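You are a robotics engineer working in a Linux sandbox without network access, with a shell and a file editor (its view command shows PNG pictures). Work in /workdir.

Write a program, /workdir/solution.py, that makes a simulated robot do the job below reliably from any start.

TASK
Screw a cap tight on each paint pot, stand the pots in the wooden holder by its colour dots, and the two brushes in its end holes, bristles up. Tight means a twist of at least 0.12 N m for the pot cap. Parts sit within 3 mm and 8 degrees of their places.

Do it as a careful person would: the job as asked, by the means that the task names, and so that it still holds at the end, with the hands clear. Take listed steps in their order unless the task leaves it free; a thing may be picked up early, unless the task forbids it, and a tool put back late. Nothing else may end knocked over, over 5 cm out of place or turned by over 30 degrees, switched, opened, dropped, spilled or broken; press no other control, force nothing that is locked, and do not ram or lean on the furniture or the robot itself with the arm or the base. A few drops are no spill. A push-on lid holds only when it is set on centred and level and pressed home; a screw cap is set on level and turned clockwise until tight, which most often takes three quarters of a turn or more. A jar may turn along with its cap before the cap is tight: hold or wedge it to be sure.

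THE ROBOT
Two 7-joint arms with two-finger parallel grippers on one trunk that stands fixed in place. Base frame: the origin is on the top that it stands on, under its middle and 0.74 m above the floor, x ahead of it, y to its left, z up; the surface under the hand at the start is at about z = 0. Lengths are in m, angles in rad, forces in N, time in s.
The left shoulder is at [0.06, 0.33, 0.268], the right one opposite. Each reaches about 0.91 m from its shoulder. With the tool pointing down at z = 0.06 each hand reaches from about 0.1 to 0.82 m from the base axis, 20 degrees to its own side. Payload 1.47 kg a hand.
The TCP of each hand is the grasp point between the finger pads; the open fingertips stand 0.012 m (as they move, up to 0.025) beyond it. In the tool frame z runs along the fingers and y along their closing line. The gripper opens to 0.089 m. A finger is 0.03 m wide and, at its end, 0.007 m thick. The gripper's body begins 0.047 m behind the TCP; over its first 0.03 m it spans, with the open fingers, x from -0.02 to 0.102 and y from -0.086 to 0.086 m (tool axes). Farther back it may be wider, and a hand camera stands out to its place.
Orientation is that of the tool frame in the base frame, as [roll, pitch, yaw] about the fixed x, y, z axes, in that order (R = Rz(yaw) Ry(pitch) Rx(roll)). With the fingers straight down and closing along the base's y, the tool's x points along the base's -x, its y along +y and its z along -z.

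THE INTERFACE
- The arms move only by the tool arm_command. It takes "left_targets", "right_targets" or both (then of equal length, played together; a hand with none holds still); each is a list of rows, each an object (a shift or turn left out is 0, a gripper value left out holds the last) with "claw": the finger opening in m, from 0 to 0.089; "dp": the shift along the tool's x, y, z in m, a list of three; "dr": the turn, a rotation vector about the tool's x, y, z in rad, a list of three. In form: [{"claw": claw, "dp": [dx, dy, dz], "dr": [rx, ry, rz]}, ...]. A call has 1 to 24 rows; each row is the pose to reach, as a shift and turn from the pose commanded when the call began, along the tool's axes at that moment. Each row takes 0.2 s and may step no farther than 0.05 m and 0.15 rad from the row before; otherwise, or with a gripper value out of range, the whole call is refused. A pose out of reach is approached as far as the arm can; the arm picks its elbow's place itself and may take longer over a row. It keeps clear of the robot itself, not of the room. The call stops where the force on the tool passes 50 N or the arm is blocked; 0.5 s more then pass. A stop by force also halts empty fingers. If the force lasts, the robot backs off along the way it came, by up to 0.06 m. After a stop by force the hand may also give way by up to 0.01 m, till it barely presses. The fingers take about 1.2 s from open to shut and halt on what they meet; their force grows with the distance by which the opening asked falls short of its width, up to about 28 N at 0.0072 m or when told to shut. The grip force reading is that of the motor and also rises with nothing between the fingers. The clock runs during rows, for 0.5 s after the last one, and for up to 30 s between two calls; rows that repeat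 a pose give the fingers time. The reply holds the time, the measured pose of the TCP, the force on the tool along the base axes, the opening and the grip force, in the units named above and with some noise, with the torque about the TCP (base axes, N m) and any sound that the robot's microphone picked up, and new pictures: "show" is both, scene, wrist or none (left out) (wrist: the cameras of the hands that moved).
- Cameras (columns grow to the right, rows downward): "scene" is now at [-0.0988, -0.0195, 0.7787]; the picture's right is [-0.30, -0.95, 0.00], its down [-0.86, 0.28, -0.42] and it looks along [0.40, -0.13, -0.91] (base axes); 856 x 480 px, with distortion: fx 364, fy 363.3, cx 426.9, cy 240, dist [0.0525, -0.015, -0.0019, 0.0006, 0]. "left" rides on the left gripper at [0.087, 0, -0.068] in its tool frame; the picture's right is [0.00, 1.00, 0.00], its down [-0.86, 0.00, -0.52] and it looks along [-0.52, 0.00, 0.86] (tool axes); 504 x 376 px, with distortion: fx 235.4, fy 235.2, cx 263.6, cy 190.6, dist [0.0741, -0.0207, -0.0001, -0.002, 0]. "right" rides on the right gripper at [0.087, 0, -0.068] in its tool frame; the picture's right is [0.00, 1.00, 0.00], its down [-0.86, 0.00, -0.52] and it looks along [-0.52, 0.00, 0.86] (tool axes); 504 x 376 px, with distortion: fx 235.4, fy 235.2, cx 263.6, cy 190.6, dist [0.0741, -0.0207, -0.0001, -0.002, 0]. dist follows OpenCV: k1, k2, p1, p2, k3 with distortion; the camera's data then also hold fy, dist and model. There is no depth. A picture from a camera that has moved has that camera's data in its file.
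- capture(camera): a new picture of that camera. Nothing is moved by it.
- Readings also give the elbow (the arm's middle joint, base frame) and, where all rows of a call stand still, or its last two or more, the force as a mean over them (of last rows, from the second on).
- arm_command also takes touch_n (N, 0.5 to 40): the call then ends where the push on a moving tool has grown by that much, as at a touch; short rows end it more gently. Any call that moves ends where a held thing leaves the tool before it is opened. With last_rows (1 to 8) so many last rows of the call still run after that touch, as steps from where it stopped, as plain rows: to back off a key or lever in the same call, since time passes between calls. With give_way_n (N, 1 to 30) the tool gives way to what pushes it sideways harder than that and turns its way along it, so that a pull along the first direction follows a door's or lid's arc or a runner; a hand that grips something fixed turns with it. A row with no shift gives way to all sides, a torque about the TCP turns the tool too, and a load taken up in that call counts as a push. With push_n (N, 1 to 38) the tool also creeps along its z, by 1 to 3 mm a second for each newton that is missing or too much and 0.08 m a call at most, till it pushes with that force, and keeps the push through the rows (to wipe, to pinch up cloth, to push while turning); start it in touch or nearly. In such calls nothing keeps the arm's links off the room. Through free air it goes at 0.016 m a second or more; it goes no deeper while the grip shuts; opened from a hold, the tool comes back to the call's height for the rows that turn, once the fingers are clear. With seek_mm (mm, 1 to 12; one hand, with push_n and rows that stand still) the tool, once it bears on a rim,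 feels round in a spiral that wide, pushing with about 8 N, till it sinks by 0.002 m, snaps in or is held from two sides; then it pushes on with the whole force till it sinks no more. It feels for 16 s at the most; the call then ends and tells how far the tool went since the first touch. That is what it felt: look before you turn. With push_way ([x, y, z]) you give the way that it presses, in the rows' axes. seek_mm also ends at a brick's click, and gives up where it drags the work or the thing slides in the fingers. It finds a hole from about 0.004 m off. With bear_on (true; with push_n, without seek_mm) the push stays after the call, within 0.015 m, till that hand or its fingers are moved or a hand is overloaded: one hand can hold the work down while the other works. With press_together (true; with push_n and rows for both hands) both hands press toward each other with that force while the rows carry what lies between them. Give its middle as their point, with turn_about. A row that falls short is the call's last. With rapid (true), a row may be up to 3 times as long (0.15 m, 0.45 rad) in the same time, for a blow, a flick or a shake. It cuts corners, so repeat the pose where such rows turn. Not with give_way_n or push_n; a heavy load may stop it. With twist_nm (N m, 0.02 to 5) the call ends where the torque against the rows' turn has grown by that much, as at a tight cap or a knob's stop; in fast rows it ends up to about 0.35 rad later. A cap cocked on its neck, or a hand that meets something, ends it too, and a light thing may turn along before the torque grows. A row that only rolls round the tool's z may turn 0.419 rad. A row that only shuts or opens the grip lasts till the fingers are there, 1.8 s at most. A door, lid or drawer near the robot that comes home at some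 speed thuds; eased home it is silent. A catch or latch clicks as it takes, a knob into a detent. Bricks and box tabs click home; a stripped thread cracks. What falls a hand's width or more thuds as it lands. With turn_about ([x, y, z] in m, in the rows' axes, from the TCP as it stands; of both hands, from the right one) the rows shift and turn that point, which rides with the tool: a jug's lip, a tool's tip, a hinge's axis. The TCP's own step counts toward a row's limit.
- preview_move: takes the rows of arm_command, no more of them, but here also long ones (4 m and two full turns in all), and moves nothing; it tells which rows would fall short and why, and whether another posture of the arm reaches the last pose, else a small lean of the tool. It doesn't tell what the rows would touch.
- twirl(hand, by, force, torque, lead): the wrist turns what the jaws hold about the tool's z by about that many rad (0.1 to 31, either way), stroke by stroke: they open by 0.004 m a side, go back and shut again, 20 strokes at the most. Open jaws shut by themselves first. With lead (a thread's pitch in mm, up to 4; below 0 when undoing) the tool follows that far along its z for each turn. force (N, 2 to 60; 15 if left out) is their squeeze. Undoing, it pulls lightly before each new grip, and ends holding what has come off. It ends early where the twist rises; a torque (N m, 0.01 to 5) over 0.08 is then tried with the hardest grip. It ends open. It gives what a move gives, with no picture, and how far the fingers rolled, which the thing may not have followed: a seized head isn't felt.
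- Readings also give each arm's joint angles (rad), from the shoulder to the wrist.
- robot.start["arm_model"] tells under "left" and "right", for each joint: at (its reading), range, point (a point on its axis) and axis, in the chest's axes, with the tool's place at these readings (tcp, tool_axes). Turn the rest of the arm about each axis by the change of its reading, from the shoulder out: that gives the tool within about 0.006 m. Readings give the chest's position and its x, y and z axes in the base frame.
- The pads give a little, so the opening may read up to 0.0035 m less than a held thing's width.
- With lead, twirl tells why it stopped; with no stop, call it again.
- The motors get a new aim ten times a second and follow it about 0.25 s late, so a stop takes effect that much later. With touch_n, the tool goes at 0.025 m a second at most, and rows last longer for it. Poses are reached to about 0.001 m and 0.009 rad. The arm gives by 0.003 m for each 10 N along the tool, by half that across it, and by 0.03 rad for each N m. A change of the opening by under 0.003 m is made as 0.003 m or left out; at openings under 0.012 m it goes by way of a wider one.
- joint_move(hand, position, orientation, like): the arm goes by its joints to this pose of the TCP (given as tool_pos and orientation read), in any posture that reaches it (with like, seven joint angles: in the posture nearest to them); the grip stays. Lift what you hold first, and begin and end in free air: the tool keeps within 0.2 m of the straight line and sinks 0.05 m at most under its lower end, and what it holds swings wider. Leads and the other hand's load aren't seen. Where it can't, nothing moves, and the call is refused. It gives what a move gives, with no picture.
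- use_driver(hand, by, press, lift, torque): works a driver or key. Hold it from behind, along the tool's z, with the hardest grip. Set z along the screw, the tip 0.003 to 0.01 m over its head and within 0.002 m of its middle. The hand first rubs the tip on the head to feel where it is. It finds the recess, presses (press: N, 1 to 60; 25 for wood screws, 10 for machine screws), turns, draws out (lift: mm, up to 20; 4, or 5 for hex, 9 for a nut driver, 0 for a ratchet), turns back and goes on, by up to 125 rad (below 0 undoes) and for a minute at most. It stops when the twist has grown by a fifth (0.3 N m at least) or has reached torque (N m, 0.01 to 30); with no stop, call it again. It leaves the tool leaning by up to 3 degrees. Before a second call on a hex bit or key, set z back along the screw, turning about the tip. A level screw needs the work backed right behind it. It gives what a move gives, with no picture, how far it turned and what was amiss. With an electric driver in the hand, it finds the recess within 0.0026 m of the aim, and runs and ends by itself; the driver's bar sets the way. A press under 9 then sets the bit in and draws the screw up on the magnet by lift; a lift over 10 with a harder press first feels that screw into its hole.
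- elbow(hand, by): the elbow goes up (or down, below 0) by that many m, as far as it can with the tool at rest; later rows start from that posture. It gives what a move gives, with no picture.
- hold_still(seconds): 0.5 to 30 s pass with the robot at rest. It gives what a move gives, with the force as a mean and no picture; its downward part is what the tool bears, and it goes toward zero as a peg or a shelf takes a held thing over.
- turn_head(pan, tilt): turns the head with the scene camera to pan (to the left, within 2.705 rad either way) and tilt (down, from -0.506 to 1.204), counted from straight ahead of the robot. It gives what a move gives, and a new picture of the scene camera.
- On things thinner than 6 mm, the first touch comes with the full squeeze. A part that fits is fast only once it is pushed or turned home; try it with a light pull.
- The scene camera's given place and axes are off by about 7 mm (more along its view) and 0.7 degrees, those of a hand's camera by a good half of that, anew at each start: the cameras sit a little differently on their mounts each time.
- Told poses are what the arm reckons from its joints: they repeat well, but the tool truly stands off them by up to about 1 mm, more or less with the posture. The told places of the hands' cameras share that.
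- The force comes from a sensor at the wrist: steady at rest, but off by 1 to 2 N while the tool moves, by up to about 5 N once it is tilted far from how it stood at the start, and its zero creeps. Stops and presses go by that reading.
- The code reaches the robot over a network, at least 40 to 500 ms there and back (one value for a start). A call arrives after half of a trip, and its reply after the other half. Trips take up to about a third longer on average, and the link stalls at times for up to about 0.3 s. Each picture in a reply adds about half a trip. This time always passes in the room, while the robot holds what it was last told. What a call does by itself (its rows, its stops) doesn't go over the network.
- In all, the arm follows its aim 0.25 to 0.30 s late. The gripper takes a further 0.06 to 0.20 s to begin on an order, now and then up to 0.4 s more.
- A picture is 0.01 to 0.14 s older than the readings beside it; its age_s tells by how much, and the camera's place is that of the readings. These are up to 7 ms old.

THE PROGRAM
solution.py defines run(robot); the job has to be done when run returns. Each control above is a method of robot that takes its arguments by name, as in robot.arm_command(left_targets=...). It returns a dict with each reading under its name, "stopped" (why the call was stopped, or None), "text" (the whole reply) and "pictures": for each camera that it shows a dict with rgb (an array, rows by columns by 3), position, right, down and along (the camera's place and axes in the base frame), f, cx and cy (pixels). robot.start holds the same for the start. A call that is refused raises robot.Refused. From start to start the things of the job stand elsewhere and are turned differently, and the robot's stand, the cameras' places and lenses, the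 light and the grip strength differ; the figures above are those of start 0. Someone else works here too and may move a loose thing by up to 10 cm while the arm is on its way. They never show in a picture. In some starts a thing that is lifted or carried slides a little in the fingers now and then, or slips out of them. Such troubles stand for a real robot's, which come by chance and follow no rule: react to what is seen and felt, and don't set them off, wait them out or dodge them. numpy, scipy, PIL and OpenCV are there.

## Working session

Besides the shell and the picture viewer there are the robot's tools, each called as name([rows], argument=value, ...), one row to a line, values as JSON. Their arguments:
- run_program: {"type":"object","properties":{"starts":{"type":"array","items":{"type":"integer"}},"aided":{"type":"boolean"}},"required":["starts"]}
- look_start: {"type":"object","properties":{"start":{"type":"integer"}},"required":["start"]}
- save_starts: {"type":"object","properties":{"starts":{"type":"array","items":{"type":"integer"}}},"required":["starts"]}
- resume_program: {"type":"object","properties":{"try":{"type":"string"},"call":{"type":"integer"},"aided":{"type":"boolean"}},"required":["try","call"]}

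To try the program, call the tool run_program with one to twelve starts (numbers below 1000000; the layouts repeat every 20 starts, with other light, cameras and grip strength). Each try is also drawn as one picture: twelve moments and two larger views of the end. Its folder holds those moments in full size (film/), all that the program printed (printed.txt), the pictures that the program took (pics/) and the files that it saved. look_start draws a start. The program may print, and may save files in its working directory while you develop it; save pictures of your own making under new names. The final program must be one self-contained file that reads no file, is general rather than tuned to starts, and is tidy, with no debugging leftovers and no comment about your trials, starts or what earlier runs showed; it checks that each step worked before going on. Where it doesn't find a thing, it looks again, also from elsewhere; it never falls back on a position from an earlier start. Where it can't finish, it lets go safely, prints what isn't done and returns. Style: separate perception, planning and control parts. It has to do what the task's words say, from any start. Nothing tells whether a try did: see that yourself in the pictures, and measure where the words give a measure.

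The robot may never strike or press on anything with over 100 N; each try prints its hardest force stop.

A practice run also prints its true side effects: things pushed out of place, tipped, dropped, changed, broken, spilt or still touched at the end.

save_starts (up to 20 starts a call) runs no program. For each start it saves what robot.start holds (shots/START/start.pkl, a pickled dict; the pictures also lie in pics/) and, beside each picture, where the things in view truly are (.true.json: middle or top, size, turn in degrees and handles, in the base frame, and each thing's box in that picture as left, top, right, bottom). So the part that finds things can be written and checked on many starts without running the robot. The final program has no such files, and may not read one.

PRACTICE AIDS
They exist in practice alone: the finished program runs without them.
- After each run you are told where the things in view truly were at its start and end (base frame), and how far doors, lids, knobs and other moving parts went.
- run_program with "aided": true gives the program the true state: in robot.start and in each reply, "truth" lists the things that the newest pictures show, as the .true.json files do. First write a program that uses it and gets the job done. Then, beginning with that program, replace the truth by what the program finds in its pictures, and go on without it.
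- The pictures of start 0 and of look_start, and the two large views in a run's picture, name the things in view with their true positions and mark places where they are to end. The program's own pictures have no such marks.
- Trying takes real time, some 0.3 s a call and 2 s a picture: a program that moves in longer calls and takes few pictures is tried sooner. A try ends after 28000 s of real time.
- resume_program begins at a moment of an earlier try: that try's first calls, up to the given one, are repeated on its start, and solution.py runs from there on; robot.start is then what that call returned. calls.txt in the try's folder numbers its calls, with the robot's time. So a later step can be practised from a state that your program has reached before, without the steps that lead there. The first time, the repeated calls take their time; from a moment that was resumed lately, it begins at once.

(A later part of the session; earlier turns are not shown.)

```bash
            raise Setback(f"the fingers met something on the way to the {thing}")
        arm.clasp(thing.shape)
        self.planner.failed.pop()
        return arm, reach

    def lift(self, arm, thing, origin):
        """Lifts what the fingers hold and makes sure that it came along."""
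        grip = arm.tool.inverse() @ thing.pose
        arm.load = Load(thing, grip.shifted(-(grip.pos + thing.shape.held.mean() * grip.z)[1] * Y), origin)
        self.world.things.remove(thing)
        arm.move(arm.aim.shifted(0.04 * UP), step=0.02)
        self.check_load(arm)

    def place(self, arm, seat):
        """Stands the thing in a hand on a seat and lets go of it."""
        thing = arm.load.thing
        reach = cheapest(self.planner.placings(arm.side, thing.shape, arm.load.grip, seat), f"set down the {thing}")
        self.planner.failed.append(reach)
        self.travel(reach, seat.depth + 0.022)
        self.line_up(arm, seat)
        if not any(self.lower(arm, seat) for _ in range(3)) and not self.feel_in(arm, seat):
            raise Setback(f"the {thing} does not go home")
        self.planner.failed.pop()
        thing.pose = seat.pose_for(thing.shape)
        self.let_go(arm, reach.opening)

    def seated_tool(self, arm, seat):
        """The tool pose at which the thing in the hand stands on the seat."""
        held = arm.tool @ arm.load.grip
        level = arm.tool.turned(swing(held.z, UP), held.pos)
        return level.shifted(seat.pose_for(arm.load.thing.shape).pos - held.pos)

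    def line_up(self, arm, seat):
        """Brings the thing just over the seat's rim, by pictures that show both."""
        for _ in range(4):
            view = self.check_load(arm)
            if seat.host is not self.world.mat:
                self.world.track(view, seat.host, [arm.load.thing.solid])
            goal = self.seated_tool(arm, seat).shifted((seat.depth + 0.004) * UP)
            if apart(goal.pos, arm.tool.pos) < 0.002 and abs(goal.pos[2] - arm.tool.pos[2]) < 0.003:
                return
            arm.move(arm.corrected(raised(goal, arm.tool.pos[2] - 0.012)), arm.corrected(goal), step=0.01)

    def lower(self, arm, seat):
        """Lowers the thing until it bears; if it is not home then, raises it and lines it up again."""
        goal = self.seated_tool(arm, seat)
        way = [arm.corrected(goal.shifted(height * UP)) for height in (seat.depth + 0.002, -0.006)]
        touched = not arm.move(*way, step=0.003, touch_n=4.0)
        if touched and arm.tool.pos[2] < goal.pos[2] + (0.003 if seat.depth else 0.006):
            return True
        arm.move(arm.corrected(goal.shifted((seat.depth + 0.004) * UP)))
        self.line_up(arm, seat)
        return False

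    def feel_in(self, arm, seat):
        """Finds a hole in the holder by touch."""
        if seat.host is not self.world.holder:
            return False
        goal = self.seated_tool(arm, seat)
        if not arm.move(arm.corrected(goal), step=0.003, touch_n=2.0):
            arm.command([{}, {}], push_n=6.0, seek_mm=4.0, push_way=(-arm.tool.axes[2]).tolist())
            arm.aim = arm.tool
        return arm.tool.pos[2] < goal.pos[2] + 0.003

    def let_go(self, arm, opening):
        """Opens the fingers and draws them back."""
        if arm.load:
            self.world.things.append(arm.load.thing)
        arm.open(opening)
        back = arm.aim.shifted(-0.03 * arm.aim.z)
        arm.move(back, back.shifted(0.02 * UP), step=0.02)

    def put_back(self, arm):
        """Sets the thing in a hand down where it was taken."""
        load = arm.load
        self.travel(load.origin, 0.03)
        arm.move(arm.corrected(load.origin.tool.shifted(-0.008 * UP)), step=0.004, touch_n=3.0)
        load.thing.pose = arm.tool @ load.grip
        self.let_go(arm, load.origin.opening)

    def move_thing(self, thing, seat):
        """Takes a thing to a seat; by way of a free place on the mat if no one hand can do it in one go."""
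        try:
            self.planner.transfer(thing, seat)
        except Setback:
            self._carry(thing, self.planner.free_seat())
        self._carry(thing, seat)

    def _carry(self, thing, seat):
        arm, reach = self.take(thing, lambda: self.planner.transfer(thing, seat))
        self.lift(arm, thing, reach)
        self.place(arm, seat)

    # ----- screwing

    def screw_tight(self, pot):
        """Runs a pot's cap down where the pot stands, then tightens it while the other hand holds the pot."""
        arm, reach = self.take(pot, lambda: self.planner.screwing(pot))
        self.run_down(arm, reach)
        pot.restage(Stage.SCREWED)
        self.lift(arm, pot, Reach(arm.side, arm.tool, arm.joints, 0.0, reach.opening))
        turner = self.planner.vise(arm.side, pot, arm.load.grip)
        self.travel(turner)
        self.check_load(arm)
        helper = self.arms[OTHER[arm.side]]
        helper.open(0.06)
        self.travel(self.planner.steadying(helper.side, pot.foot, 0.11))
        standoff = helper.aim
        try:
            self.check_load(arm)
            if not helper.move(helper.corrected(self.planner.steadying(helper.side, pot.foot, 0.0).tool), step=0.01, touch_n=4.0):
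                raise Setback(f"the second hand met something on the way to the {pot}")
            helper.clasp(POTS[pot.name, Stage.OPEN])
            self.tighten(arm, helper, turner)
        finally:
            helper.open(0.06)
            helper.move(standoff)
        self.check_load(arm)
        self.park(helper.side)
        self.put_back(arm)

    def stroke(self, start, sweep, step):
        """Poses that turn the hand clockwise and follow the thread."""
        return [start.turned(-angle * UP).shifted(-angle * THREAD_LEAD * UP)
                for angle in np.linspace(0, sweep, math.ceil(sweep / step) + 1)]

    def take_again(self, arm, start, opening):
        """Lets go of a cap, turns back to the start of a stroke, and takes the cap again."""
        load, aim = arm.load, arm.aim
        arm.open(opening)
        angle = (azimuth_of(start.axes[:, 0]) - azimuth_of(aim.axes[:, 0]) + 0.1) % math.tau - 0.1
        arm.follow([aim.turned(part * UP) for part in np.linspace(0, angle, math.ceil(abs(angle) / 0.35) + 1)[1:]])
        arm.clasp(CAP)
        arm.load = load

    def run_down(self, arm, reach):
        """Turns a cap until it sinks no more. Pressing on it keeps the pot from turning along."""
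        start, turned, sunk = arm.aim, 0.0, 0.0
        while True:
            top = arm.tool.pos[2]
            arm.follow(self.stroke(start.shifted(-(sunk + 0.004) * UP), reach.sweep, 0.14), twist_nm=0.25)
            drop = top - arm.tool.pos[2]
            turned, sunk = turned + reach.sweep, sunk + drop
            arm.move(Pose(start.pos - sunk * UP, arm.aim.axes))
            if sunk > 0.004 or turned > 12 or (sunk > 0.002 and drop < 0.4 * THREAD_LEAD * reach.sweep):
                return
            self.take_again(arm, start, reach.opening)

    def tighten(self, arm, helper, reach):
        """Turns a cap in small steps until both wrists feel the twist."""
        start, rest = arm.aim, arm.twist - helper.twist
        for _ in range(40):
            twist = (arm.twist - helper.twist - rest) / 2
            if twist >= TIGHT_TWIST:
                return
            if turn_between(start, arm.aim) > reach.sweep - 0.1:
                self.take_again(arm, start, reach.opening)
                continue
            sweep = min(0.06 + (TIGHT_TWIST - twist) * 0.9, reach.sweep - turn_between(start, arm.aim))
            arm.follow(self.stroke(arm.aim, sweep, 0.06)[1:])
        raise Setback("the cap does not come tight")

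    # ----- after a setback

    def clear_hands(self):
        """Puts down what a hand still holds and draws both hands back."""
        for arm in sorted(self.arms.values(), key=lambda arm: arm.load is None):
            if arm.load and arm.opening > 0.004:
                self.put_back(arm)
            elif arm.tool.pos[2] < 0.12 or arm.load:
                self.let_go_of_nothing(arm)

    def let_go_of_nothing(self, arm):
        arm.open(max(arm.opening + 0.008, 0.03))
        arm.move(arm.aim.shifted(0.03 * UP))
EOF
cat > src/j_job.py <<'EOF'


class Job:
    """Works through the task's steps in their order, and starts from a fresh survey after any setback."""

    TRIES = 6

    def __init__(self, robot):
        self.worker = Worker(robot)
        self.world = self.worker.world
        self.tight = set()       # paints whose cap was felt to be tight
        self.setbacks = Counter()

    def run(self):
        while self.setbacks["look at the kit"] < self.TRIES and sum(self.setbacks.values()) < 6 * self.TRIES:
            step = "look at the kit"
            try:
                self.worker.clear_hands()
                self.worker.survey()
                self.tight &= {pot.name for pot in self.world.things if pot.stage}
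                if self.next_step() is None:
                    break
                while (todo := self.next_step()) is not None:
                    step, action = todo
                    self.setbacks[step] += 1
                    print(step)
                    action()
            except Setback as setback:
                print(f"setback while trying to {step}: {setback}")
                self.setbacks[step] += step == "look at the kit"
        self.finish()

    def steps(self):
        """What is left to do, in order, as (name, action); the action is None while a thing for it is missing."""
        world = self.world
        pots = {paint: next(iter(world.named(paint)), None) for paint in world.holder.paints}
        for paint, pot in pots.items():
            if not pot or pot.stage == Stage.OPEN:
                yield f"cap the {paint} pot", pot and world.named("cap") and partial(self.cap, pot)
            if paint not in self.tight:
                yield f"tighten the {paint} pot", pot and pot.stage and partial(self.tighten, pot)
        for (paint, pot), socket in zip(pots.items(), SOCKETS):
            seat = Seat.in_holder(world.holder, socket)
            if not (pot and seat.holds(pot)):
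                yield f"stand the {paint} pot in the holder", pot and paint in self.tight and partial(self.stand, pot, seat)
        seats = [Seat.in_holder(world.holder, hole) for hole in END_HOLES]
        loose = [brush for brush in world.named("brush") if not any(seat.holds(brush) for seat in seats)]
        for end, seat in zip(("first", "second"), seats):
            if not any(seat.holds(brush) for brush in world.named("brush")):
                brush = min(loose, key=lambda brush: norm(brush.pose.pos - seat.pose_for(BRUSH).pos), default=None)
                yield f"stand a brush in the {end} end hole", brush and partial(self.stand, brush, seat)

    def next_step(self):
        return next(((name, action) for name, action in self.steps() if action and self.setbacks[name] < self.TRIES), None)

    def cap(self, pot):
        caps = self.world.named("cap")
        pots = [other for other in self.world.things if other.stage == Stage.OPEN]
        distances = np.array([[norm(cap.pose.pos - other.pose.pos) for cap in caps] for other in pots])
        pairs = dict(zip(*linear_sum_assignment(distances ** 2)))
        cap = caps[pairs.get(pots.index(pot), distances[pots.index(pot)].argmin())]
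        self.worker.move_thing(cap, Seat.on_pot(pot))
        self.world.things.remove(cap)
        pot.restage(Stage.CAPPED)

    def tighten(self, pot):
        self.worker.screw_tight(pot)
        self.tight.add(pot.name)

    def stand(self, thing, seat):
        self.worker.move_thing(thing, seat)

    def finish(self):
        try:
            self.worker.clear_hands()
            for side in OUTWARD:
                self.worker.park(side)
        except Setback as setback:
            print(f"the hands could not be parked: {setback}")
        left = [name for name, _ in self.steps()] if self.world.holder else ["the whole job"]
        print("not done: " + "; ".join(left) if left else "all done")


def run(robot):
    Job(robot).run()
EOF
python3 - <<'EOF'
s=open('/workdir/src/a_base.py').read()
s=s.replace("from enum import IntEnum\n","from enum import IntEnum\nfrom functools import partial\n")
open('/workdir/src/a_base.py','w').write(s)
s=open('/workdir/src/e_world.py').read()
s=s.replace('''    def solids(self, without=()):''','''    def missing(self):
        capped = sum(bool(thing.stage) for thing in self.things)
        return len(self.things) + capped < 2 * len(PAINTS) + len(END_HOLES)

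    def solids(self, without=()):''')
open('/workdir/src/e_world.py','w').write(s)
EOF
cat > t_plan.py <<'EOF'
from per import *
class FA:
    def __init__(s,q,tool): s.joints=q; s.tool=tool; s.opening=0.05; s.load=None
def setup(n):
    st=pickle.load(open(f'shots/{n}/start.pkl','rb')); T=TRUTH[n]
    b=[x for x in T if 'brush' in x['name']]; H=np.mean([x['centre'] for x in b],0)-[0.001,0,0]
    w=World(); w.mat=Mat(level_pose(H[0]+0.105,H[1],MAT_TOP),0.064); w.holder=Holder(level_pose(H[0],H[1],HOLDER_TOP),list(PAINTS))
    pots=sorted([x for x in T if x['name']=='paint pot'],key=lambda x:-x['centre'][1])
    for p,x in zip(['orange','brown','pink','yellow','blue','red'],pots): w.things.append(Thing(p,level_pose(*x['centre']),Stage.OPEN))
    for x in T:
        if 'cap' in x['name']:
            t=math.radians(x['tilt']); c=np.array(x['centre'])
            if t>0:
                e=H[0]-0.16; d=(0.009/math.sin(t)); c=np.array([e,c[1],0.009])+(0.017-d)*np.array([math.cos(t),0,math.sin(t)])+0.0065*np.array([-math.sin(t),0,math.cos(t)])
            else: c[2]=0.0065+0.009*(c[2]>0.01)
            w.things.append(Thing('cap',Pose.along(c,np.array([-math.sin(t),0,math.cos(t)]))))
        if 'brush' in x['name']:
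            w.things.append(Thing('brush',Pose.along(np.array([*x['centre'][:2],0.0246]),X)))
            w.rests+=[Solid(level_pose(x['centre'][0]-0.071+a,x['centre'][1],0.013),(0.004,0.014,0.013)) for a in (0.012,0.095)]
    arms={s:FA(np.zeros(7),None) for s in OUTWARD}; P=Planner(st,w,arms)
    for s in arms: arms[s].joints=P.parks[s].joints; arms[s].tool=P.parks[s].tool
    return w,P,arms
def desc(r):
    return f"{r.side[0]} az{math.degrees(azimuth_of(r.tool.axes[:,0])):.0f} tilt{180-math.degrees(r.tool.tilt):.0f} c{r.cost:.2f} o{r.opening*1e3:.0f}"
def goto(P,arms,r,rise,low):
    a=arms[r.side]; g=r.tool.shifted(rise*UP)
    try: ps,q=P.route(r.side,g,r.joints,low); h='h%.2f'%ps[-1].pos[2]
    except Setback: h='NOPATH'
    a.joints=P.chains[r.side].solve([g],[r.joints])[0][0]; a.tool=g; return h
def home(P,arms):
    for s in arms: arms[s].joints=P.parks[s].joints; arms[s].tool=P.parks[s].tool; arms[s].load=None
def xfer(w,P,arms,th,seat):
    home(P,arms); t=time.time(); pre=f"  {th} {th.pose.pos[:2]*1e3} t{math.degrees(th.pose.tilt):.0f}"
    try: r=P.transfer(th,seat)
    except Setback:
        print(pre,'NO DIRECT'); fs=P.free_seat()
        if seat.depth==0: return
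        xfer(w,P,arms,th,fs); return xfer(w,P,arms,th,seat)
    h1=goto(P,arms,r,0.06,0.17); grip=r.tool.inverse()@th.pose; w.things.remove(th); a=arms[r.side]; a.load=Load(th,grip,r); a.opening=th.shape.width
    pl=cheapest(P.placings(r.side,th.shape,grip,seat),'x'); h2=goto(P,arms,pl,seat.depth+0.022,0.17*(th.name=='brush'))
    th.pose=seat.pose_for(th.shape); w.things.append(th)
    print(pre,desc(r),h1,'g',grip.pos*1e3,'->',desc(pl),h2,pl.joints if th.name=='brush' else '','%.1fs'%(time.time()-t))
if __name__=='__main__':
  np.set_printoptions(precision=1)
  for n in map(int,sys.argv[1:]):
    w,P,arms=setup(n); print('layout',n)
    for paint in PAINTS:
        pot=w.named(paint)[0]; caps=w.named('cap'); pots=[o for o in w.things if o.stage==Stage.OPEN]
        D=np.array([[norm(c.pose.pos-o.pose.pos) for c in caps] for o in pots]); cap=caps[dict(zip(*linear_sum_assignment(D**2)))[pots.index(pot)]]
        xfer(w,P,arms,cap,Seat.on_pot(pot)); w.things.remove(cap); pot.restage(Stage.CAPPED); home(P,arms)
        r=P.screwing(pot); h=goto(P,arms,r,0.04,0.17); pot.restage(Stage.SCREWED); grip=r.tool.inverse()@pot.pose
        w.things.remove(pot); arms[r.side].load=Load(pot,grip,r); v=P.vise(r.side,pot,grip); h2=goto(P,arms,v,0,0); foot=v.tool.place(grip.pos)-pot.shape.length/2*UP
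        sr=P.steadying(OTHER[r.side],foot,0.11); h3=goto(P,arms,sr,0,0.17); w.things.append(pot)
        print('     screw',desc(r),'sweep %.1f'%r.sweep,h,'vise',desc(v),'%.1f'%v.sweep,h2,desc(sr),sr.joints,h3)
    for paint,s in zip(PAINTS,SOCKETS): xfer(w,P,arms,w.named(paint)[0],Seat.in_holder(w.holder,s))
    for b,hh in zip(sorted(w.named('brush'),key=lambda b:-b.pose.pos[1]),END_HOLES): xfer(w,P,arms,b,Seat.in_holder(w.holder,hh))
EOF
python3 t_plan.py 0 7
```

```text
layout 0
  cap [ 159. -193.] t0 l az-90 tilt0 c0.80 o52 NOPATH g [ 0.   0.  19.9] -> l az-60 tilt0 c0.03 o46 h0.10  1.0s
     screw r az120 tilt0 c1.18 o42 sweep 3.1 h0.17 vise r az-180 tilt0 c1.10 o42 1.6 h0.22 l az90 tilt80 c2.36 o60 [ 0.2 -0.4  0.   3.   1.6  1.3  0.5] h0.19
  cap [100.  38.] t0 r az45 tilt30 c2.49 o52 h0.17 g [ 8.   0.  22.9] -> r az45 tilt30 c0.61 o46 h0.11  0.5s
     screw l az50 tilt0 c1.20 o42 sweep 3.1 h0.17 vise l az70 tilt0 c1.10 o42 1.6 h0.22 r az-90 tilt80 c2.36 o60 [ 0.2 -0.4  0.   3.   1.6  1.3  0.5] h0.19
  cap [ 179. -282.] t0 l az60 tilt30 c2.72 o52 h0.17 g [ 8.   0.  22.9] -> l az90 tilt30 c0.60 o46 h0.11  0.5s
     screw r az90 tilt0 c1.19 o42 sweep 3.1 h0.17 vise r az-180 tilt0 c1.11 o42 1.6 h0.22 l az90 tilt80 c2.36 o60 [ 0.2 -0.4  0.   3.   1.6  1.3  0.5] h0.19
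  cap [ 156. -115.] t0 l az-75 tilt0 c0.63 o52 h0.17 g [ 0.   0.  19.9] -> l az-45 tilt0 c0.04 o46 h0.10  0.9s
     screw r az120 tilt0 c1.19 o42 sweep 3.1 h0.17 vise r az-180 tilt0 c1.09 o42 1.6 h0.22 l az90 tilt80 c2.36 o60 [ 0.2 -0.4  0.   3.   1.6  1.3  0.5] h0.19
  cap [ 239. -240.] t0 l az-15 tilt0 c0.74 o52 h0.17 g [ 0.   0.  19.9] -> l az0 tilt0 c0.03 o46 h0.10  0.7s
     screw r az110 tilt0 c1.17 o42 sweep 3.1 h0.17 vise r az-180 tilt0 c1.10 o42 1.6 h0.22 l az90 tilt80 c2.36 o60 [ 0.2 -0.4  0.   3.   1.6  1.3  0.5] h0.19
  cap [214. -23.] t0 l az-60 tilt0 c0.61 o52 h0.17 g [ 0.   0.  19.9] -> l az-45 tilt0 c0.03 o46 h0.10  1.0s
     screw r az130 tilt0 c1.20 o42 sweep 3.1 h0.17 vise r az-180 tilt0 c1.09 o42 1.6 h0.22 l az90 tilt80 c2.36 o60 [ 0.2 -0.4  0.   3.   1.6  1.3  0.5] h0.19
  yellow pot [ 409. -159.] t0 r az30 tilt0 c0.15 o52 h0.17 g [ 0.   0.  32.1] -> r az60 tilt0 c0.03 o46 h0.14  1.5s
  orange pot [406.  54.] t0 l az-60 tilt0 c0.19 o52 h0.17 g [ 0.   0.  32.1] -> l az-75 tilt0 c0.03 o46 h0.14  1.3s
  red pot [ 395. -312.] t0 r az30 tilt0 c0.20 o52 h0.17 g [ 0.   0.  32.1] -> r az75 tilt0 c0.05 o46 h0.11  0.9s
  pink pot [409. -91.] t0 l az-60 tilt0 c0.22 o52 h0.17 g [ 0.   0.  32.1] -> l az-75 tilt0 c0.02 o46 h0.14  1.4s
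  blue pot [ 409. -228.] t0 l az-60 tilt0 c0.25 o52 h0.17 g [ 0.   0.  32.1] -> l az-75 tilt0 c0.04 o46 h0.11  1.3s
  brown pot [389.  -9.] t0 l az-75 tilt0 c0.25 o52 h0.17 g [ 0.   0.  32.1] -> l az-105 tilt0 c0.05 o46 h0.14  1.4s
  brush [308. 110.] t90 r az0 tilt25 c2.73 o30 h0.17 g [ 6.5  0.  14.9] -> r az-60 tilt65 c1.86 o24 h0.17 [ 1.3  0.8  0.   1.6 -0.7  1.7  2.6] 0.4s
  brush [ 308. -360.] t90 NO DIRECT
  brush [ 308. -360.] t90 r az0 tilt25 c2.35 o30 h0.17 g [ 6.5  0.  14.9] -> r az-45 tilt65 c1.62 o24 h0.17 [ 1.3  0.8  0.   1.6 -0.9  1.6  2.5] 0.4s
  brush [392.  75.] t0 NO DIRECT
  brush [392.  75.] t0 NO DIRECT
  brush [392.  75.] t0 NO DIRECT
  brush [392.  75.] t0 NO DIRECT
  brush [392.  75.] t0 NO DIRECT
  brush [392.  75.] t0 NO DIRECT
  brush [392.  75.] t0 NO DIRECT
  brush [392.  75.] t0 NO DIRECT
  brush [392.  75.] t0 NO DIRECT
  brush [392.  75.] t0 NO DIRECT
  brush [392.  75.] t0 NO DIRECT
  brush [392.  75.] t0 NO DIRECT
  brush [392.  75.] t0 NO DIRECT
  brush [392.  75.] t0 NO DIRECT
  brush [392.  75.] t0 NO DIRECT
  brush [392.  75.] t0 NO DIRECT
  brush [392.  75.] t0 NO DIRECT
  brush [392.  75.] t0 NO DIRECT
  brush [392.  75.] t0 NO DIRECT
  brush [392.  75.] t0 NO DIRECT
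  brush [392.  75.] t0 NO DIRECT
  brush [392.  75.] t0 NO DIRECT
  brush [392.  75.] t0 NO DIRECT
  brush [392.  75.] t0 NO DIRECT
  brush [392.  75.] t0 NO DIRECT
  brush [392.  75.] t0 NO DIRECT
  brush [392.  75.] t0 NO DIRECT
  brush [392.  75.] t0 NO DIRECT
  brush [392.  75.] t0 NO DIRECT
  brush [392.  75.] t0 NO DIRECT
  brush [392.  75.] t0 NO DIRECT
  brush [392.  75.] t0 NO DIRECT
  brush [392.  75.] t0 NO DIRECT
  brush [392.  75.] t0 NO DIRECT
  brush [392.  75.] t0 NO DIRECT
  brush [392.  75.] t0 NO DIRECT
  brush [392.  75.] t0 NO DIRECT
  brush [392.  75.] t0 NO DIRECT
  brush [392.  75.] t0 NO DIRECT
  brush [392.  75.] t0 NO DIRECT
  brush [392.  75.] t0 NO DIRECT
  brush [392.  75.] t0 NO DIRECT
  brush [392.  75.] t0 NO DIRECT
  brush [392.  75.] t0 NO DIRECT
  brush [392.  75.] t0 NO DIRECT
  brush [392.  75.] t0 NO DIRECT
  brush [392.  75.] t0 NO DIRECT
  brush [392.  75.] t0 NO DIRECT
  brush [392.  75.] t0 NO DIRECT
  brush [392.  75.] t0 NO DIRECT
  brush [392.  75.] t0 NO DIRECT
  brush [392.  75.] t0 NO DIRECT
  brush [392.  75.] t0 NO DIRECT
  brush [392.  75.] t0 NO DIRECT
  brush [392.  75.] t0 NO DIRECT
  brush [392.  75.] t0 NO DIRECT
  brush [392.  75.] t0 NO DIRECT
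  brush [392.  75.] t0 NO DIRECT
  brush [392.  75.] t0 NO DIRECT
  brush [392.  75.] t0 NO DIRECT
  brush [392.  75.] t0 NO DIRECT
  brush [392.  75.] t0 NO DIRECT
  brush [392.  75.] t0 NO DIRECT
  brush [392.  75.] t0 NO DIRECT
  brush [392.  75.] t0 NO DIRECT
  brush [392.  75.] t0 NO DIRECT
  brush [392.  75.] t0 NO DIRECT
  brush [392.  75.] t0 NO DIRECT
  brush [392.  75.] t0 NO DIRECT
  brush [392.  75.] t0 NO DIRECT
  brush [392.  75.] t0 NO DIRECT
  brush [392.  75.] t0 NO DIRECT
  brush [392.  75.] t0 NO DIRECT
  brush [392.  75.] t0 NO DIRECT
  brush [392.  75.] t0 NO DIRECT
  brush [392.  75.] t0 NO DIRECT
  brush [392.  75.] t0 NO DIRECT
  brush [392.  75.] t0 NO DIRECT
  brush [392.  75.] t0 NO DIRECT
  brush [392.  75.] t0 NO DIRECT
  brush [392.  75.] t0 NO DIRECT
  brush [392.  75.] t0 NO DIRECT
  brush [392.  75.] t0 NO DIRECT
  brush [392.  75.] t0 NO DIRECT
  brush [392.  75.] t0 NO DIRECT
  brush [392.  75.] t0 NO DIRECT
  brush [392.  75.] t0 NO DIRECT
  brush [392.  75.] t0 NO DIRECT
  brush [392.  75.] t0 NO DIRECT
  brush [392.  75.] t0 NO DIRECT
  brush [392.  75.] t0 NO DIRECT
  brush [392.  75.] t0 NO DIRECT
  brush [392.  75.] t0 NO DIRECT
  brush [392.  75.] t0 NO DIRECT
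  brush [392.  75.] t0 NO DIRECT
  brush [392.  75.] t0 NO DIRECT
  brush [392.  75.] t0 NO DIRECT
  brush [392.  75.] t0 NO DIRECT
  brush [392.  75.] t0 NO DIRECT
  brush [392.  75.] t0 NO DIRECT
  brush [392.  75.] t0 NO DIRECT
  brush [392.  75.] t0 NO DIRECT
  brush [392.  75.] t0 NO DIRECT
  brush [392.  75.] t0 NO DIRECT
  brush [392.  75.] t0 NO DIRECT
  brush [392.  75.] t0 NO DIRECT
  brush [392.  75.] t0 NO DIRECT
  brush [392.  75.] t0 NO DIRECT
  brush [392.  75.] t0 NO DIRECT
  brush [392.  75.] t0 NO DIRECT
  brush [392.  75.] t0 NO DIRECT
  brush [392.  75.] t0 NO DIRECT
  brush [392.  75.] t0 NO DIRECT
  brush [392.  75.] t0 NO DIRECT
  brush [392.  75.] t0 NO DIRECT
  brush [392.  75.] t0 NO DIRECT
  brush [392.  75.] t0 NO DIRECT
  brush [392.  75.] t0 NO DIRECT
  brush [392.  75.] t0 NO DIRECT
  brush [392.  75.] t0 NO DIRECT
  brush [392.  75.] t0 NO DIRECT
  brush [392.  75.] t0 NO DIRECT
  brush [392.  75.] t0 NO DIRECT
  brush [392.  75.] t0 NO DIRECT
  brush [392.  75.] t0 NO DIRECT
  brush [392.  75.] t0 NO DIRECT
  brush [392.  75.] t0 NO DIRECT
  brush [392.  75.] t0 NO DIRECT
  brush [392.  75.] t0 NO DIRECT
  brush [392.  75.] t0 NO DIRECT
  brush [392.  75.] t0 NO DIRECT
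  brush [392.  75.] t0 NO DIRECT
  brush [392.  75.] t0 NO DIRECT
  brush [392.  75.] t0 NO DIRECT
  brush [392.  75.] t0 NO DIRECT
  brush [392.  75.] t0 NO DIRECT
  brush [392.  75.] t0 NO DIRECT
  brush [392.  75.] t0 NO DIRECT
  brush [392.  75.] t0 NO DIRECT
  brush [392.  75.] t0 NO DIRECT
  brush [392.  75.] t0 NO DIRECT
  brush [392.  75.] t0 NO DIRECT
  brush [392.  75.] t0 NO DIRECT
  brush [392.  75.] t0 NO DIRECT
  brush [392.  75.] t0 NO DIRECT
  brush [392.  75.] t0 NO DIRECT
  brush [392.  75.] t0 NO DIRECT
  brush [392.  75.] t0 NO DIRECT
  brush [392.  75.] t0 NO DIRECT
  brush [392.  75.] t0 NO DIRECT
  brush [392.  75.] t0 NO DIRECT
  brush [392.  75.] t0 NO DIRECT
  brush [392.  75.] t0 NO DIRECT
  brush [392.  75.] t0 NO DIRECT
  brush [392.  75.] t0 NO DIRECT
  brush [392.  75.] t0 NO DIRECT
  brush [392.  75.] t0 NO DIRECT
  brush [392.  75.] t0 NO DIRECT
  brush [392.  75.] t0 NO DIRECT
  brush [392.  75.] t0 NO DIRECT
  brush [392.  75.] t0 NO DIRECT
  brush [392.  75.] t0 NO DIRECT
  brush [392.  75.] t0 NO DIRECT
  brush [392.  75.] t0 NO DIRECT
  brush [392.  75.] t0 NO DIRECT
  brush [392.  75.] t0 NO DIRECT
  brush [392.  75.] t0 NO DIRECT
  brush [392.  75.] t0 NO DIRECT
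  brush [392.  75.] t0 NO DIRECT
  brush [392.  75.] t0 NO DIRECT
  brush [392.  75.] t0 NO DIRECT
  brush [392.  75.] t0 NO DIRECT
  brush [392.  75.] t0 NO DIRECT
  brush [392.  75.] t0 NO DIRECT
  brush [392.  75.] t0 NO DIRECT
  brush [392.  75.] t0 NO DIRECT
  brush [392.  75.] t0 NO DIRECT
  brush [392.  75.] t0 NO DIRECT
  brush [392.  75.] t0 NO DIRECT
  brush [392.  75.] t0 NO DIRECT
  brush [392.  75.] t0 NO DIRECT
  brush [392.  75.] t0 NO DIRECT
  brush [392.  75.] t0 NO DIRECT
  brush [392.  75.] t0 NO DIRECT
  brush [392.  75.] t0 NO DIRECT
  brush [392.  75.] t0 NO DIRECT
  brush [392.  75.] t0 NO DIRECT
  brush [392.  75.] t0 NO DIRECT
  brush [392.  75.] t0 NO DIRECT
  brush [392.  75.] t0 NO DIRECT
  brush [392.  75.] t0 NO DIRECT
  brush [392.  75.] t0 NO DIRECT
  brush [392.  75.] t0 NO DIRECT
  brush [392.  75.] t0 NO DIRECT
  brush [392.  75.] t0 NO DIRECT
  brush [392.  75.] t0 NO DIRECT
  brush [392.  75.] t0 NO DIRECT
  brush [392.  75.] t0 NO DIRECT
  brush [392.  75.] t0 NO DIRECT
  brush [392.  75.] t0 NO DIRECT
  brush [392.  75.] t0 NO DIRECT
  brush [392.  75.] t0 NO DIRECT
  brush [392.  75.] t0 NO DIRECT
  brush [392.  75.] t0 NO DIRECT
  brush [392.  75.] t0 NO DIRECT
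  brush [392.  75.] t0 NO DIRECT
  brush [392.  75.] t0 NO DIRECT
  brush [392.  75.] t0 NO DIRECT
  brush [392.  75.] t0 NO DIRECT
  brush [392.  75.] t0 NO DIRECT
  brush [392.  75.] t0 NO DIRECT
  brush [392.  75.] t0 NO DIRECT
  brush [392.  75.] t0 NO DIRECT
  brush [392.  75.] t0 NO DIRECT
  brush [392.  75.] t0 NO DIRECT
  brush [392.  75.] t0 NO DIRECT
  brush [392.  75.] t0 NO DIRECT
  brush [392.  75.] t0 NO DIRECT
  brush [392.  75.] t0 NO DIRECT
  brush [392.  75.] t0 NO DIRECT
  brush [392.  75.] t0 NO DIRECT
  brush [392.  75.] t0 NO DIRECT
  brush [392.  75.] t0 NO DIRECT
  brush [392.  75.] t0 NO DIRECT
  brush [392.  75.] t0 NO DIRECT
  brush [392.  75.] t0 NO DIRECT
  brush [392.  75.] t0 NO DIRECT
  brush [392.  75.] t0 NO DIRECT
  brush [392.  75.] t0 NO DIRECT
  brush [392.  75.] t0 NO DIRECT
  brush [392.  75.] t0 NO DIRECT
  brush [392.  75.] t0 NO DIRECT
  brush [392.  75.] t0 NO DIRECT
  brush [392.  75.] t0 NO DIRECT
  brush [392.  75.] t0 NO DIRECT
  brush [392.  75.] t0 NO DIRECT
  brush [392.  75.] t0 NO DIRECT
  brush [392.  75.] t0 NO DIRECT
  brush [392.  75.] t0 NO DIRECT
  brush [392.  75.] t0 NO DIRECT
  brush [392.  75.] t0 NO DIRECT
  brush [392.  75.] t0 NO DIRECT
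  brush [392.  75.] t0 NO DIRECT
  brush [392.  75.] t0 NO DIRECT
  brush [392.  75.] t0 NO DIRECT
  brush [392.  75.] t0 NO DIRECT
  brush [392.  75.] t0 NO DIRECT
  brush [392.  75.] t0 NO DIRECT
  brush [392.  75.] t0 NO DIRECT
  brush [392.  75.] t0 NO DIRECT
  brush [392.  75.] t0 NO DIRECT
  brush [392.  75.] t0 NO DIRECT
  brush [392.  75.] t0 NO DIRECT
  brush [392.  75.] t0 NO DIRECT
  brush [392.  75.] t0 NO DIRECT
  brush [392.  75.] t0 NO DIRECT
  brush [392.  75.] t0 NO DIRECT
  brush [392.  75.] t0 NO DIRECT
  brush [392.  75.] t0 NO DIRECT
  brush [392.  75.] t0 NO DIRECT
  brush [392.  75.] t0 NO DIRECT
< truncated lines 284-1657 >
...h [392.  75.] t0 NO DIRECT
  brush [392.  75.] t0 NO DIRECT
  brush [392.  75.] t0 NO DIRECT
  brush [392.  75.] t0 NO DIRECT
  brush [392.  75.] t0 NO DIRECT
  brush [392.  75.] t0 NO DIRECT
  brush [392.  75.] t0 NO DIRECT
  brush [392.  75.] t0 NO DIRECT
  brush [392.  75.] t0 NO DIRECT
  brush [392.  75.] t0 NO DIRECT
  brush [392.  75.] t0 NO DIRECT
  brush [392.  75.] t0 NO DIRECT
  brush [392.  75.] t0 NO DIRECT
  brush [392.  75.] t0 NO DIRECT
  brush [392.  75.] t0 NO DIRECT
  brush [392.  75.] t0 NO DIRECT
  brush [392.  75.] t0 NO DIRECT
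  brush [392.  75.] t0 NO DIRECT
  brush [392.  75.] t0 NO DIRECT
  brush [392.  75.] t0 NO DIRECT
  brush [392.  75.] t0 NO DIRECT
  brush [392.  75.] t0 NO DIRECT
  brush [392.  75.] t0 NO DIRECT
  brush [392.  75.] t0 NO DIRECT
  brush [392.  75.] t0 NO DIRECT
  brush [392.  75.] t0 NO DIRECT
  brush [392.  75.] t0 NO DIRECT
  brush [392.  75.] t0 NO DIRECT
  brush [392.  75.] t0 NO DIRECT
  brush [392.  75.] t0 NO DIRECT
  brush [392.  75.] t0 NO DIRECT
  brush [392.  75.] t0 NO DIRECT
  brush [392.  75.] t0 NO DIRECT
  brush [392.  75.] t0 NO DIRECT
  brush [392.  75.] t0 NO DIRECT
  brush [392.  75.] t0 NO DIRECT
  brush [392.  75.] t0 NO DIRECT
  brush [392.  75.] t0 NO DIRECT
  brush [392.  75.] t0 NO DIRECT
  brush [392.  75.] t0 NO DIRECT
  brush [392.  75.] t0 NO DIRECT
  brush [392.  75.] t0 NO DIRECT
  brush [392.  75.] t0 NO DIRECT
  brush [392.  75.] t0 NO DIRECT
  brush [392.  75.] t0 NO DIRECT
  brush [392.  75.] t0 NO DIRECT
  brush [392.  75.] t0 NO DIRECT
  brush [392.  75.] t0 NO DIRECT
  brush [392.  75.] t0 NO DIRECT
  brush [392.  75.] t0 NO DIRECT
  brush [392.  75.] t0 NO DIRECT
  brush [392.  75.] t0 NO DIRECT
  brush [392.  75.] t0 NO DIRECT
  brush [392.  75.] t0 NO DIRECT
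  brush [392.  75.] t0 NO DIRECT
  brush [392.  75.] t0 NO DIRECT
  brush [392.  75.] t0 NO DIRECT
  brush [392.  75.] t0 NO DIRECT
  brush [392.  75.] t0 NO DIRECT
  brush [392.  75.] t0 NO DIRECT
  brush [392.  75.] t0 NO DIRECT
  brush [392.  75.] t0 NO DIRECT
  brush [392.  75.] t0 NO DIRECT
  brush [392.  75.] t0 NO DIRECT
  brush [392.  75.] t0 NO DIRECT
  brush [392.  75.] t0 NO DIRECT
  brush [392.  75.] t0 NO DIRECT
  brush [392.  75.] t0 NO DIRECT
  brush [392.  75.] t0 NO DIRECT
  brush [392.  75.] t0 NO DIRECT
  brush [392.  75.] t0 NO DIRECT
  brush [392.  75.] t0 NO DIRECT
  brush [392.  75.] t0 NO DIRECT
  brush [392.  75.] t0 NO DIRECT
  brush [392.  75.] t0 NO DIRECT
  brush [392.  75.] t0 NO DIRECT
  brush [392.  75.] t0 NO DIRECT
  brush [392.  75.] t0 NO DIRECT
  brush [392.  75.] t0 NO DIRECT
  brush [392.  75.] t0 NO DIRECT
  brush [392.  75.] t0 NO DIRECT
  brush [392.  75.] t0 NO DIRECT
  brush [392.  75.] t0 NO DIRECT
  brush [392.  75.] t0 NO DIRECT
  brush [392.  75.] t0 NO DIRECT
  brush [392.  75.] t0 NO DIRECT
  brush [392.  75.] t0 NO DIRECT
  brush [392.  75.] t0 NO DIRECT
  brush [392.  75.] t0 NO DIRECT
  brush [392.  75.] t0 NO DIRECT
  brush [392.  75.] t0 NO DIRECT
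  brush [392.  75.] t0 NO DIRECT
  brush [392.  75.] t0 NO DIRECT
  brush [392.  75.] t0 NO DIRECT
  brush [392.  75.] t0 NO DIRECT
  brush [392.  75.] t0 NO DIRECT
  brush [392.  75.] t0 NO DIRECT
  brush [392.  75.] t0 NO DIRECT
  brush [392.  75.] t0 NO DIRECT
  brush [392.  75.] t0 NO DIRECT
  brush [392.  75.] t0 NO DIRECT
  brush [392.  75.] t0 NO DIRECT
  brush [392.  75.] t0 NO DIRECT
  brush [392.  75.] t0 NO DIRECT
  brush [392.  75.] t0 NO DIRECT
  brush [392.  75.] t0 NO DIRECT
  brush [392.  75.] t0 NO DIRECT
  brush [392.  75.] t0 NO DIRECT
  brush [392.  75.] t0 NO DIRECT
  brush [392.  75.] t0 NO DIRECT
  brush [392.  75.] t0 NO DIRECT
  brush [392.  75.] t0 NO DIRECT
  brush [392.  75.] t0 NO DIRECT
  brush [392.  75.] t0 NO DIRECT
  brush [392.  75.] t0 NO DIRECT
  brush [392.  75.] t0 NO DIRECT
  brush [392.  75.] t0 NO DIRECT
  brush [392.  75.] t0 NO DIRECT
  brush [392.  75.] t0 NO DIRECT
  brush [392.  75.] t0 NO DIRECT
  brush [392.  75.] t0 NO DIRECT
  brush [392.  75.] t0 NO DIRECT
  brush [392.  75.] t0 NO DIRECT
  brush [392.  75.] t0 NO DIRECT
  brush [392.  75.] t0 NO DIRECT
  brush [392.  75.] t0 NO DIRECT
  brush [392.  75.] t0 NO DIRECT
  brush [392.  75.] t0 NO DIRECT
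  brush [392.  75.] t0 NO DIRECT
  brush [392.  75.] t0 NO DIRECT
  brush [392.  75.] t0 NO DIRECT
  brush [392.  75.] t0 NO DIRECT
  brush [392.  75.] t0 NO DIRECT
  brush [392.  75.] t0 NO DIRECT
  brush [392.  75.] t0 NO DIRECT
  brush [392.  75.] t0 NO DIRECT
  brush [392.  75.] t0 NO DIRECT
  brush [392.  75.] t0 NO DIRECT
  brush [392.  75.] t0 NO DIRECT
  brush [392.  75.] t0 NO DIRECT
  brush [392.  75.] t0 NO DIRECT
  brush [392.  75.] t0 NO DIRECT
  brush [392.  75.] t0 NO DIRECT
  brush [392.  75.] t0 NO DIRECT
  brush [392.  75.] t0 NO DIRECT
  brush [392.  75.] t0 NO DIRECT
  brush [392.  75.] t0 NO DIRECT
  brush [392.  75.] t0 NO DIRECT
  brush [392.  75.] t0 NO DIRECT
  brush [392.  75.] t0 NO DIRECT
  brush [392.  75.] t0 NO DIRECT
  brush [392.  75.] t0 NO DIRECT
  brush [392.  75.] t0 NO DIRECT
  brush [392.  75.] t0 NO DIRECT
  brush [392.  75.] t0 NO DIRECT
  brush [392.  75.] t0 NO DIRECT
  brush [392.  75.] t0 NO DIRECT
  brush [392.  75.] t0 NO DIRECT
  brush [392.  75.] t0 NO DIRECT
  brush [392.  75.] t0 NO DIRECT
  brush [392.  75.] t0 NO DIRECT
  brush [392.  75.] t0 NO DIRECT
  brush [392.  75.] t0 NO DIRECT
  brush [392.  75.] t0 NO DIRECT
  brush [392.  75.] t0 NO DIRECT
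  brush [392.  75.] t0 NO DIRECT
  brush [392.  75.] t0 NO DIRECT
  brush [392.  75.] t0 NO DIRECT
  brush [392.  75.] t0 NO DIRECT
  brush [392.  75.] t0 NO DIRECT
  brush [392.  75.] t0 NO DIRECT
  brush [392.  75.] t0 NO DIRECT
  brush [392.  75.] t0 NO DIRECT
  brush [392.  75.] t0 NO DIRECT
  brush [392.  75.] t0 NO DIRECT
  brush [392.  75.] t0 NO DIRECT
  brush [392.  75.] t0 NO DIRECT
  brush [392.  75.] t0 NO DIRECT
  brush [392.  75.] t0 NO DIRECT
  brush [392.  75.] t0 NO DIRECT
  brush [392.  75.] t0 NO DIRECT
  brush [392.  75.] t0 NO DIRECT
  brush [392.  75.] t0 NO DIRECT
  brush [392.  75.] t0 NO DIRECT
  brush [392.  75.] t0 NO DIRECT
  brush [392.  75.] t0 NO DIRECT
  brush [392.  75.] t0 NO DIRECT
  brush [392.  75.] t0 NO DIRECT
  brush [392.  75.] t0 NO DIRECT
  brush [392.  75.] t0 NO DIRECT
  brush [392.  75.] t0 NO DIRECT
  brush [392.  75.] t0 NO DIRECT
  brush [392.  75.] t0 NO DIRECT
  brush [392.  75.] t0 NO DIRECT
  brush [392.  75.] t0 NO DIRECT
  brush [392.  75.] t0 NO DIRECT
  brush [392.  75.] t0 NO DIRECT
  brush [392.  75.] t0 NO DIRECT
  brush [392.  75.] t0 NO DIRECT
  brush [392.  75.] t0 NO DIRECT
  brush [392.  75.] t0 NO DIRECT
  brush [392.  75.] t0 NO DIRECT
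  brush [392.  75.] t0 NO DIRECT
  brush [392.  75.] t0 NO DIRECT
  brush [392.  75.] t0 NO DIRECT
  brush [392.  75.] t0 NO DIRECT
  brush [392.  75.] t0 NO DIRECT
  brush [392.  75.] t0 NO DIRECT
  brush [392.  75.] t0 NO DIRECT
  brush [392.  75.] t0 NO DIRECT
  brush [392.  75.] t0 NO DIRECT
  brush [392.  75.] t0 NO DIRECT
  brush [392.  75.] t0 NO DIRECT
  brush [392.  75.] t0 NO DIRECT
  brush [392.  75.] t0 NO DIRECT
  brush [392.  75.] t0 NO DIRECT
  brush [392.  75.] t0 NO DIRECT
  brush [392.  75.] t0 NO DIRECT
  brush [392.  75.] t0 NO DIRECT
  brush [392.  75.] t0 NO DIRECT
  brush [392.  75.] t0 NO DIRECT
  brush [392.  75.] t0 NO DIRECT
  brush [392.  75.] t0 NO DIRECT
  brush [392.  75.] t0 NO DIRECT
  brush [392.  75.] t0 NO DIRECT
  brush [392.  75.] t0 NO DIRECT
  brush [392.  75.] t0 NO DIRECT
  brush [392.  75.] t0 NO DIRECT
  brush [392.  75.] t0 NO DIRECT
  brush [392.  75.] t0 NO DIRECT
  brush [392.  75.] t0 NO DIRECT
  brush [392.  75.] t0 NO DIRECT
  brush [392.  75.] t0 NO DIRECT
  brush [392.  75.] t0 NO DIRECT
  brush [392.  75.] t0 NO DIRECT
  brush [392.  75.] t0 NO DIRECT
  brush [392.  75.] t0 NO DIRECT
  brush [392.  75.] t0 NO DIRECT
  brush [392.  75.] t0 NO DIRECT
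  brush [392.  75.] t0 NO DIRECT
  brush [392.  75.] t0 NO DIRECT
  brush [392.  75.] t0 NO DIRECT
  brush [392.  75.] t0 NO DIRECT
  brush [392.  75.] t0 NO DIRECT
  brush [392.  75.] t0 NO DIRECT
  brush [392.  75.] t0 NO DIRECT
  brush [392.  75.] t0 NO DIRECT
  brush [392.  75.] t0 NO DIRECT
  brush [392.  75.] t0 NO DIRECT
  brush [392.  75.] t0 NO DIRECT
  brush [392.  75.] t0 NO DIRECT
  brush [392.  75.] t0 NO DIRECT
  brush [392.  75.] t0 NO DIRECT
  brush [392.  75.] t0 NO DIRECT
  brush [392.  75.] t0 NO DIRECT
  brush [392.  75.] t0 NO DIRECT
  brush [392.  75.] t0 NO DIRECT
  brush [392.  75.] t0 NO DIRECT
  brush [392.  75.] t0 NO DIRECT
  brush [392.  75.] t0 NO DIRECT
  brush [392.  75.] t0 NO DIRECT
  brush [392.  75.] t0 NO DIRECT
  brush [392.  75.] t0 NO DIRECT
  brush [392.  75.] t0 NO DIRECT
  brush [392.  75.] t0 NO DIRECT
  brush [392.  75.] t0 NO DIRECT
  brush [392.  75.] t0 NO DIRECT
  brush [392.  75.] t0 NO DIRECT
  brush [392.  75.] t0 NO DIRECT
  brush [392.  75.] t0 NO DIRECT
  brush [392.  75.] t0 NO DIRECT
  brush [392.  75.] t0 NO DIRECT
  brush [392.  75.] t0 NO DIRECT
  brush [392.  75.] t0 NO DIRECT
  brush [392.  75.] t0 NO DIRECT
  brush [392.  75.] t0 NO DIRECT
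  brush [392.  75.] t0 NO DIRECT
  brush [392.  75.] t0 NO DIRECT
  brush [392.  75.] t0 NO DIRECT
  brush [392.  75.] t0 NO DIRECT
  brush [392.  75.] t0 NO DIRECT
  brush [392.  75.] t0 NO DIRECT
  brush [392.  75.] t0 NO DIRECT
  brush [392.  75.] t0 NO DIRECT
  brush [392.  75.] t0 NO DIRECT
  brush [392.  75.] t0 NO DIRECT
  brush [392.  75.] t0 NO DIRECT
  brush [392.  75.] t0 NO DIRECT
  brush [392.  75.] t0 NO DIRECT
  brush [392.  75.] t0 NO DIRECT
  brush [392.  75.] t0 NO DIRECT
  brush [392.  75.] t0 NO DIRECT
  brush [392.  75.] t0 NO DIRECT
  brush [392.  75.] t0 NO DIRECT
  brush [392.  75.] t0 NO DIRECT
  brush [392.  75.] t0 NO DIRECT
  brush [392.  75.] t0 NO DIRECT
  brush [392.  75.] t0 NO DIRECT
  brush [392.  75.] t0 NO DIRECT
  brush [392.  75.] t0 NO DIRECT
  brush [392.  75.] t0 NO DIRECT
  brush [392.  75.] t0 NO DIRECT
  brush [392.  75.] t0 NO DIRECT
  brush [392.  75.] t0 NO DIRECT
  brush [392.  75.] t0 NO DIRECT
  brush [392.  75.] t0 NO DIRECT
  brush [392.  75.] t0 NO DIRECT
  brush [392.  75.] t0 NO DIRECT
  brush [392.  75.] t0 NO DIRECT
  brush [392.  75.] t0 NO DIRECT
  brush [392.  75.] t0 NO DIRECT
  brush [392.  75.] t0 NO DIRECT
  brush [392.  75.] t0 NO DIRECT
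  brush [392.  75.] t0 NO DIRECT
  brush [392.  75.] t0 NO DIRECT
  brush [392.  75.] t0 NO DIRECT
  brush [392.  75.] t0 NO DIRECT
  brush [392.  75.] t0 NO DIRECT
  brush [392.  75.] t0 NO DIRECT
  brush [392.  75.] t0 NO DIRECT
  brush [392.  75.] t0 NO DIRECT
  brush [392.  75.] t0 NO DIRECT
  brush [392.  75.] t0 NO DIRECT
  brush [392.  75.] t0 NO DIRECT
  brush [392.  75.] t0 NO DIRECT
  brush [392.  75.] t0 NO DIRECT
  brush [392.  75.] t0 NO DIRECT
  brush [392.  75.] t0 NO DIRECT
  brush [392.  75.] t0 NO DIRECT
  brush [392.  75.] t0 NO DIRECT
  brush [392.  75.] t0 NO DIRECT
  brush [392.  75.] t0 NO DIRECT
  brush [392.  75.] t0 NO DIRECT
  brush [392.  75.] t0 NO DIRECT
  brush [392.  75.] t0 NO DIRECT
  brush [392.  75.] t0 NO DIRECT
  brush [392.  75.] t0 NO DIRECT
  brush [392.  75.] t0 NO DIRECT
  brush [392.  75.] t0 NO DIRECT
  brush [392.  75.] t0 NO DIRECT
  brush [392.  75.] t0 NO DIRECTTraceback (most recent call last):
  File "/workdir/t_plan.py", line 34, in xfer
    try: r=P.transfer(th,seat)
           ~~~~~~~~~~^^^^^^^^^
  File "/workdir/_all.py", line 1111, in transfer
    return cheapest(choices, f"move the {thing}")
  File "/workdir/_all.py", line 994, in cheapest
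    raise Setback(f"there is no way to {what}")
per.Setback: there is no way to move the brush

During handling of the above exception, another exception occurred:

Traceback (most recent call last):
  File "/workdir/t_plan.py", line 34, in xfer
    try: r=P.transfer(th,seat)
           ~~~~~~~~~~^^^^^^^^^
  File "/workdir/_all.py", line 1111, in transfer
    return cheapest(choices, f"move the {thing}")
  File "/workdir/_all.py", line 994, in cheapest
    raise Setback(f"there is no way to {what}")
per.Setback: there is no way to move the brush

During handling of the above exception, another exception occurred:

Traceback (most recent call last):
  File "/workdir/t_plan.py", line 34, in xfer
    try: r=P.transfer(th,seat)
           ~~~~~~~~~~^^^^^^^^^
  File "/workdir/_all.py", line 1111, in transfer
    return cheapest(choices, f"move the {thing}")
  File "/workdir/_all.py", line 994, in cheapest
    raise Setback(f"there is no way to {what}")
per.Setback: there is no way to move the brush

During handling of the above exception, another exception occurred:

Traceback (most recent call last):
  File "/workdir/t_plan.py", line 34, in xfer
    try: r=P.transfer(th,seat)
           ~~~~~~~~~~^^^^^^^^^
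  File "/workdir/_all.py", line 1111, in transfer
    return cheapest(choices, f"move the {thing}")
  File "/workdir/_all.py", line 994, in cheapest
    raise Setback(f"there is no way to {what}")
per.Setback: there is no way to move the brush

During handling of the above exception, another exception occurred:

Traceback (most recent call last):
  File "/workdir/t_plan.py", line 34, in xfer
    try: r=P.transfer(th,seat)
           ~~~~~~~~~~^^^^^^^^^
  File "/workdir/_all.py", line 1111, in transfer
    return cheapest(choices, f"move the {thing}")
  File "/workdir/_all.py", line 994, in cheapest
    raise Setback(f"there is no way to {what}")
per.Setback: there is no way to move the brush

During handling of the above exception, another exception occurred:

Traceback (most recent call last):
  File "/workdir/t_plan.py", line 34, in xfer
    try: r=P.transfer(th,seat)
           ~~~~~~~~~~^^^^^^^^^
  File "/workdir/_all.py", line 1111, in transfer
    return cheapest(choices, f"move the {thing}")
  File "/workdir/_all.py", line 994, in cheapest
    raise Setback(f"there is no way to {what}")
per.Setback: there is no way to move the brush

During handling of the above exception, another exception occurred:

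Traceback (most recent call last):
  File "/workdir/t_plan.py", line 34, in xfer
    try: r=P.transfer(th,seat)
           ~~~~~~~~~~^^^^^^^^^
  File "/workdir/_all.py", line 1111, in transfer
    return cheapest(choices, f"move the {thing}")
  File "/workdir/_all.py", line 994, in cheapest
    raise Setback(f"there is no way to {what}")
per.Setback: there is no way to move the brush

During handling of the above exception, another exception occurred:

Traceback (most recent call last):
  File "/workdir/t_plan.py", line 34, in xfer
    try: r=P.transfer(th,seat)
           ~~~~~~~~~~^^^^^^^^^
  File "/workdir/_all.py", line 1111, in transfer
    return cheapest(choices, f"move the {thing}")
  File "/workdir/_all.py", line 994, in cheapest
    raise Setback(f"there is no way to {what}")
per.Setback: there is no way to move the brush

During handling of the above exception, another exception occurred:

Traceback (most recent call last):
  File "/workdir/t_plan.py", line 34, in xfer
    try: r=P.transfer(th,seat)
< truncated lines 100-11856 >
Traceback (most recent call last):
  File "/workdir/t_plan.py", line 34, in xfer
    try: r=P.transfer(th,seat)
           ~~~~~~~~~~^^^^^^^^^
  File "/workdir/_all.py", line 1111, in transfer
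    return cheapest(choices, f"move the {thing}")
  File "/workdir/_all.py", line 994, in cheapest
    raise Setback(f"there is no way to {what}")
per.Setback: there is no way to move the brush

During handling of the above exception, another exception occurred:

Traceback (most recent call last):
  File "/workdir/t_plan.py", line 56, in <module>
    for b,hh in zip(sorted(w.named('brush'),key=lambda b:-b.pose.pos[1]),END_HOLES): xfer(w,P,arms,b,Seat.in_holder(w.holder,hh))
                                                                                     ~~~~^^^^^^^^^^^^^^^^^^^^^^^^^^^^^^^^^^^^^^^^
  File "/workdir/t_plan.py", line 38, in xfer
    xfer(w,P,arms,th,fs); return xfer(w,P,arms,th,seat)
                                 ~~~~^^^^^^^^^^^^^^^^^^
  File "/workdir/t_plan.py", line 38, in xfer
    xfer(w,P,arms,th,fs); return xfer(w,P,arms,th,seat)
                                 ~~~~^^^^^^^^^^^^^^^^^^
  File "/workdir/t_plan.py", line 38, in xfer
    xfer(w,P,arms,th,fs); return xfer(w,P,arms,th,seat)
                                 ~~~~^^^^^^^^^^^^^^^^^^
  File "/workdir/t_plan.py", line 33, in xfer
    home(P,arms); t=time.time(); pre=f"  {th} {th.pose.pos[:2]*1e3} t{math.degrees(th.pose.tilt):.0f}"
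                                              ^^^^^^^^^^^^^^^^^^^^^
RecursionError: maximum recursion depth exceeded
```

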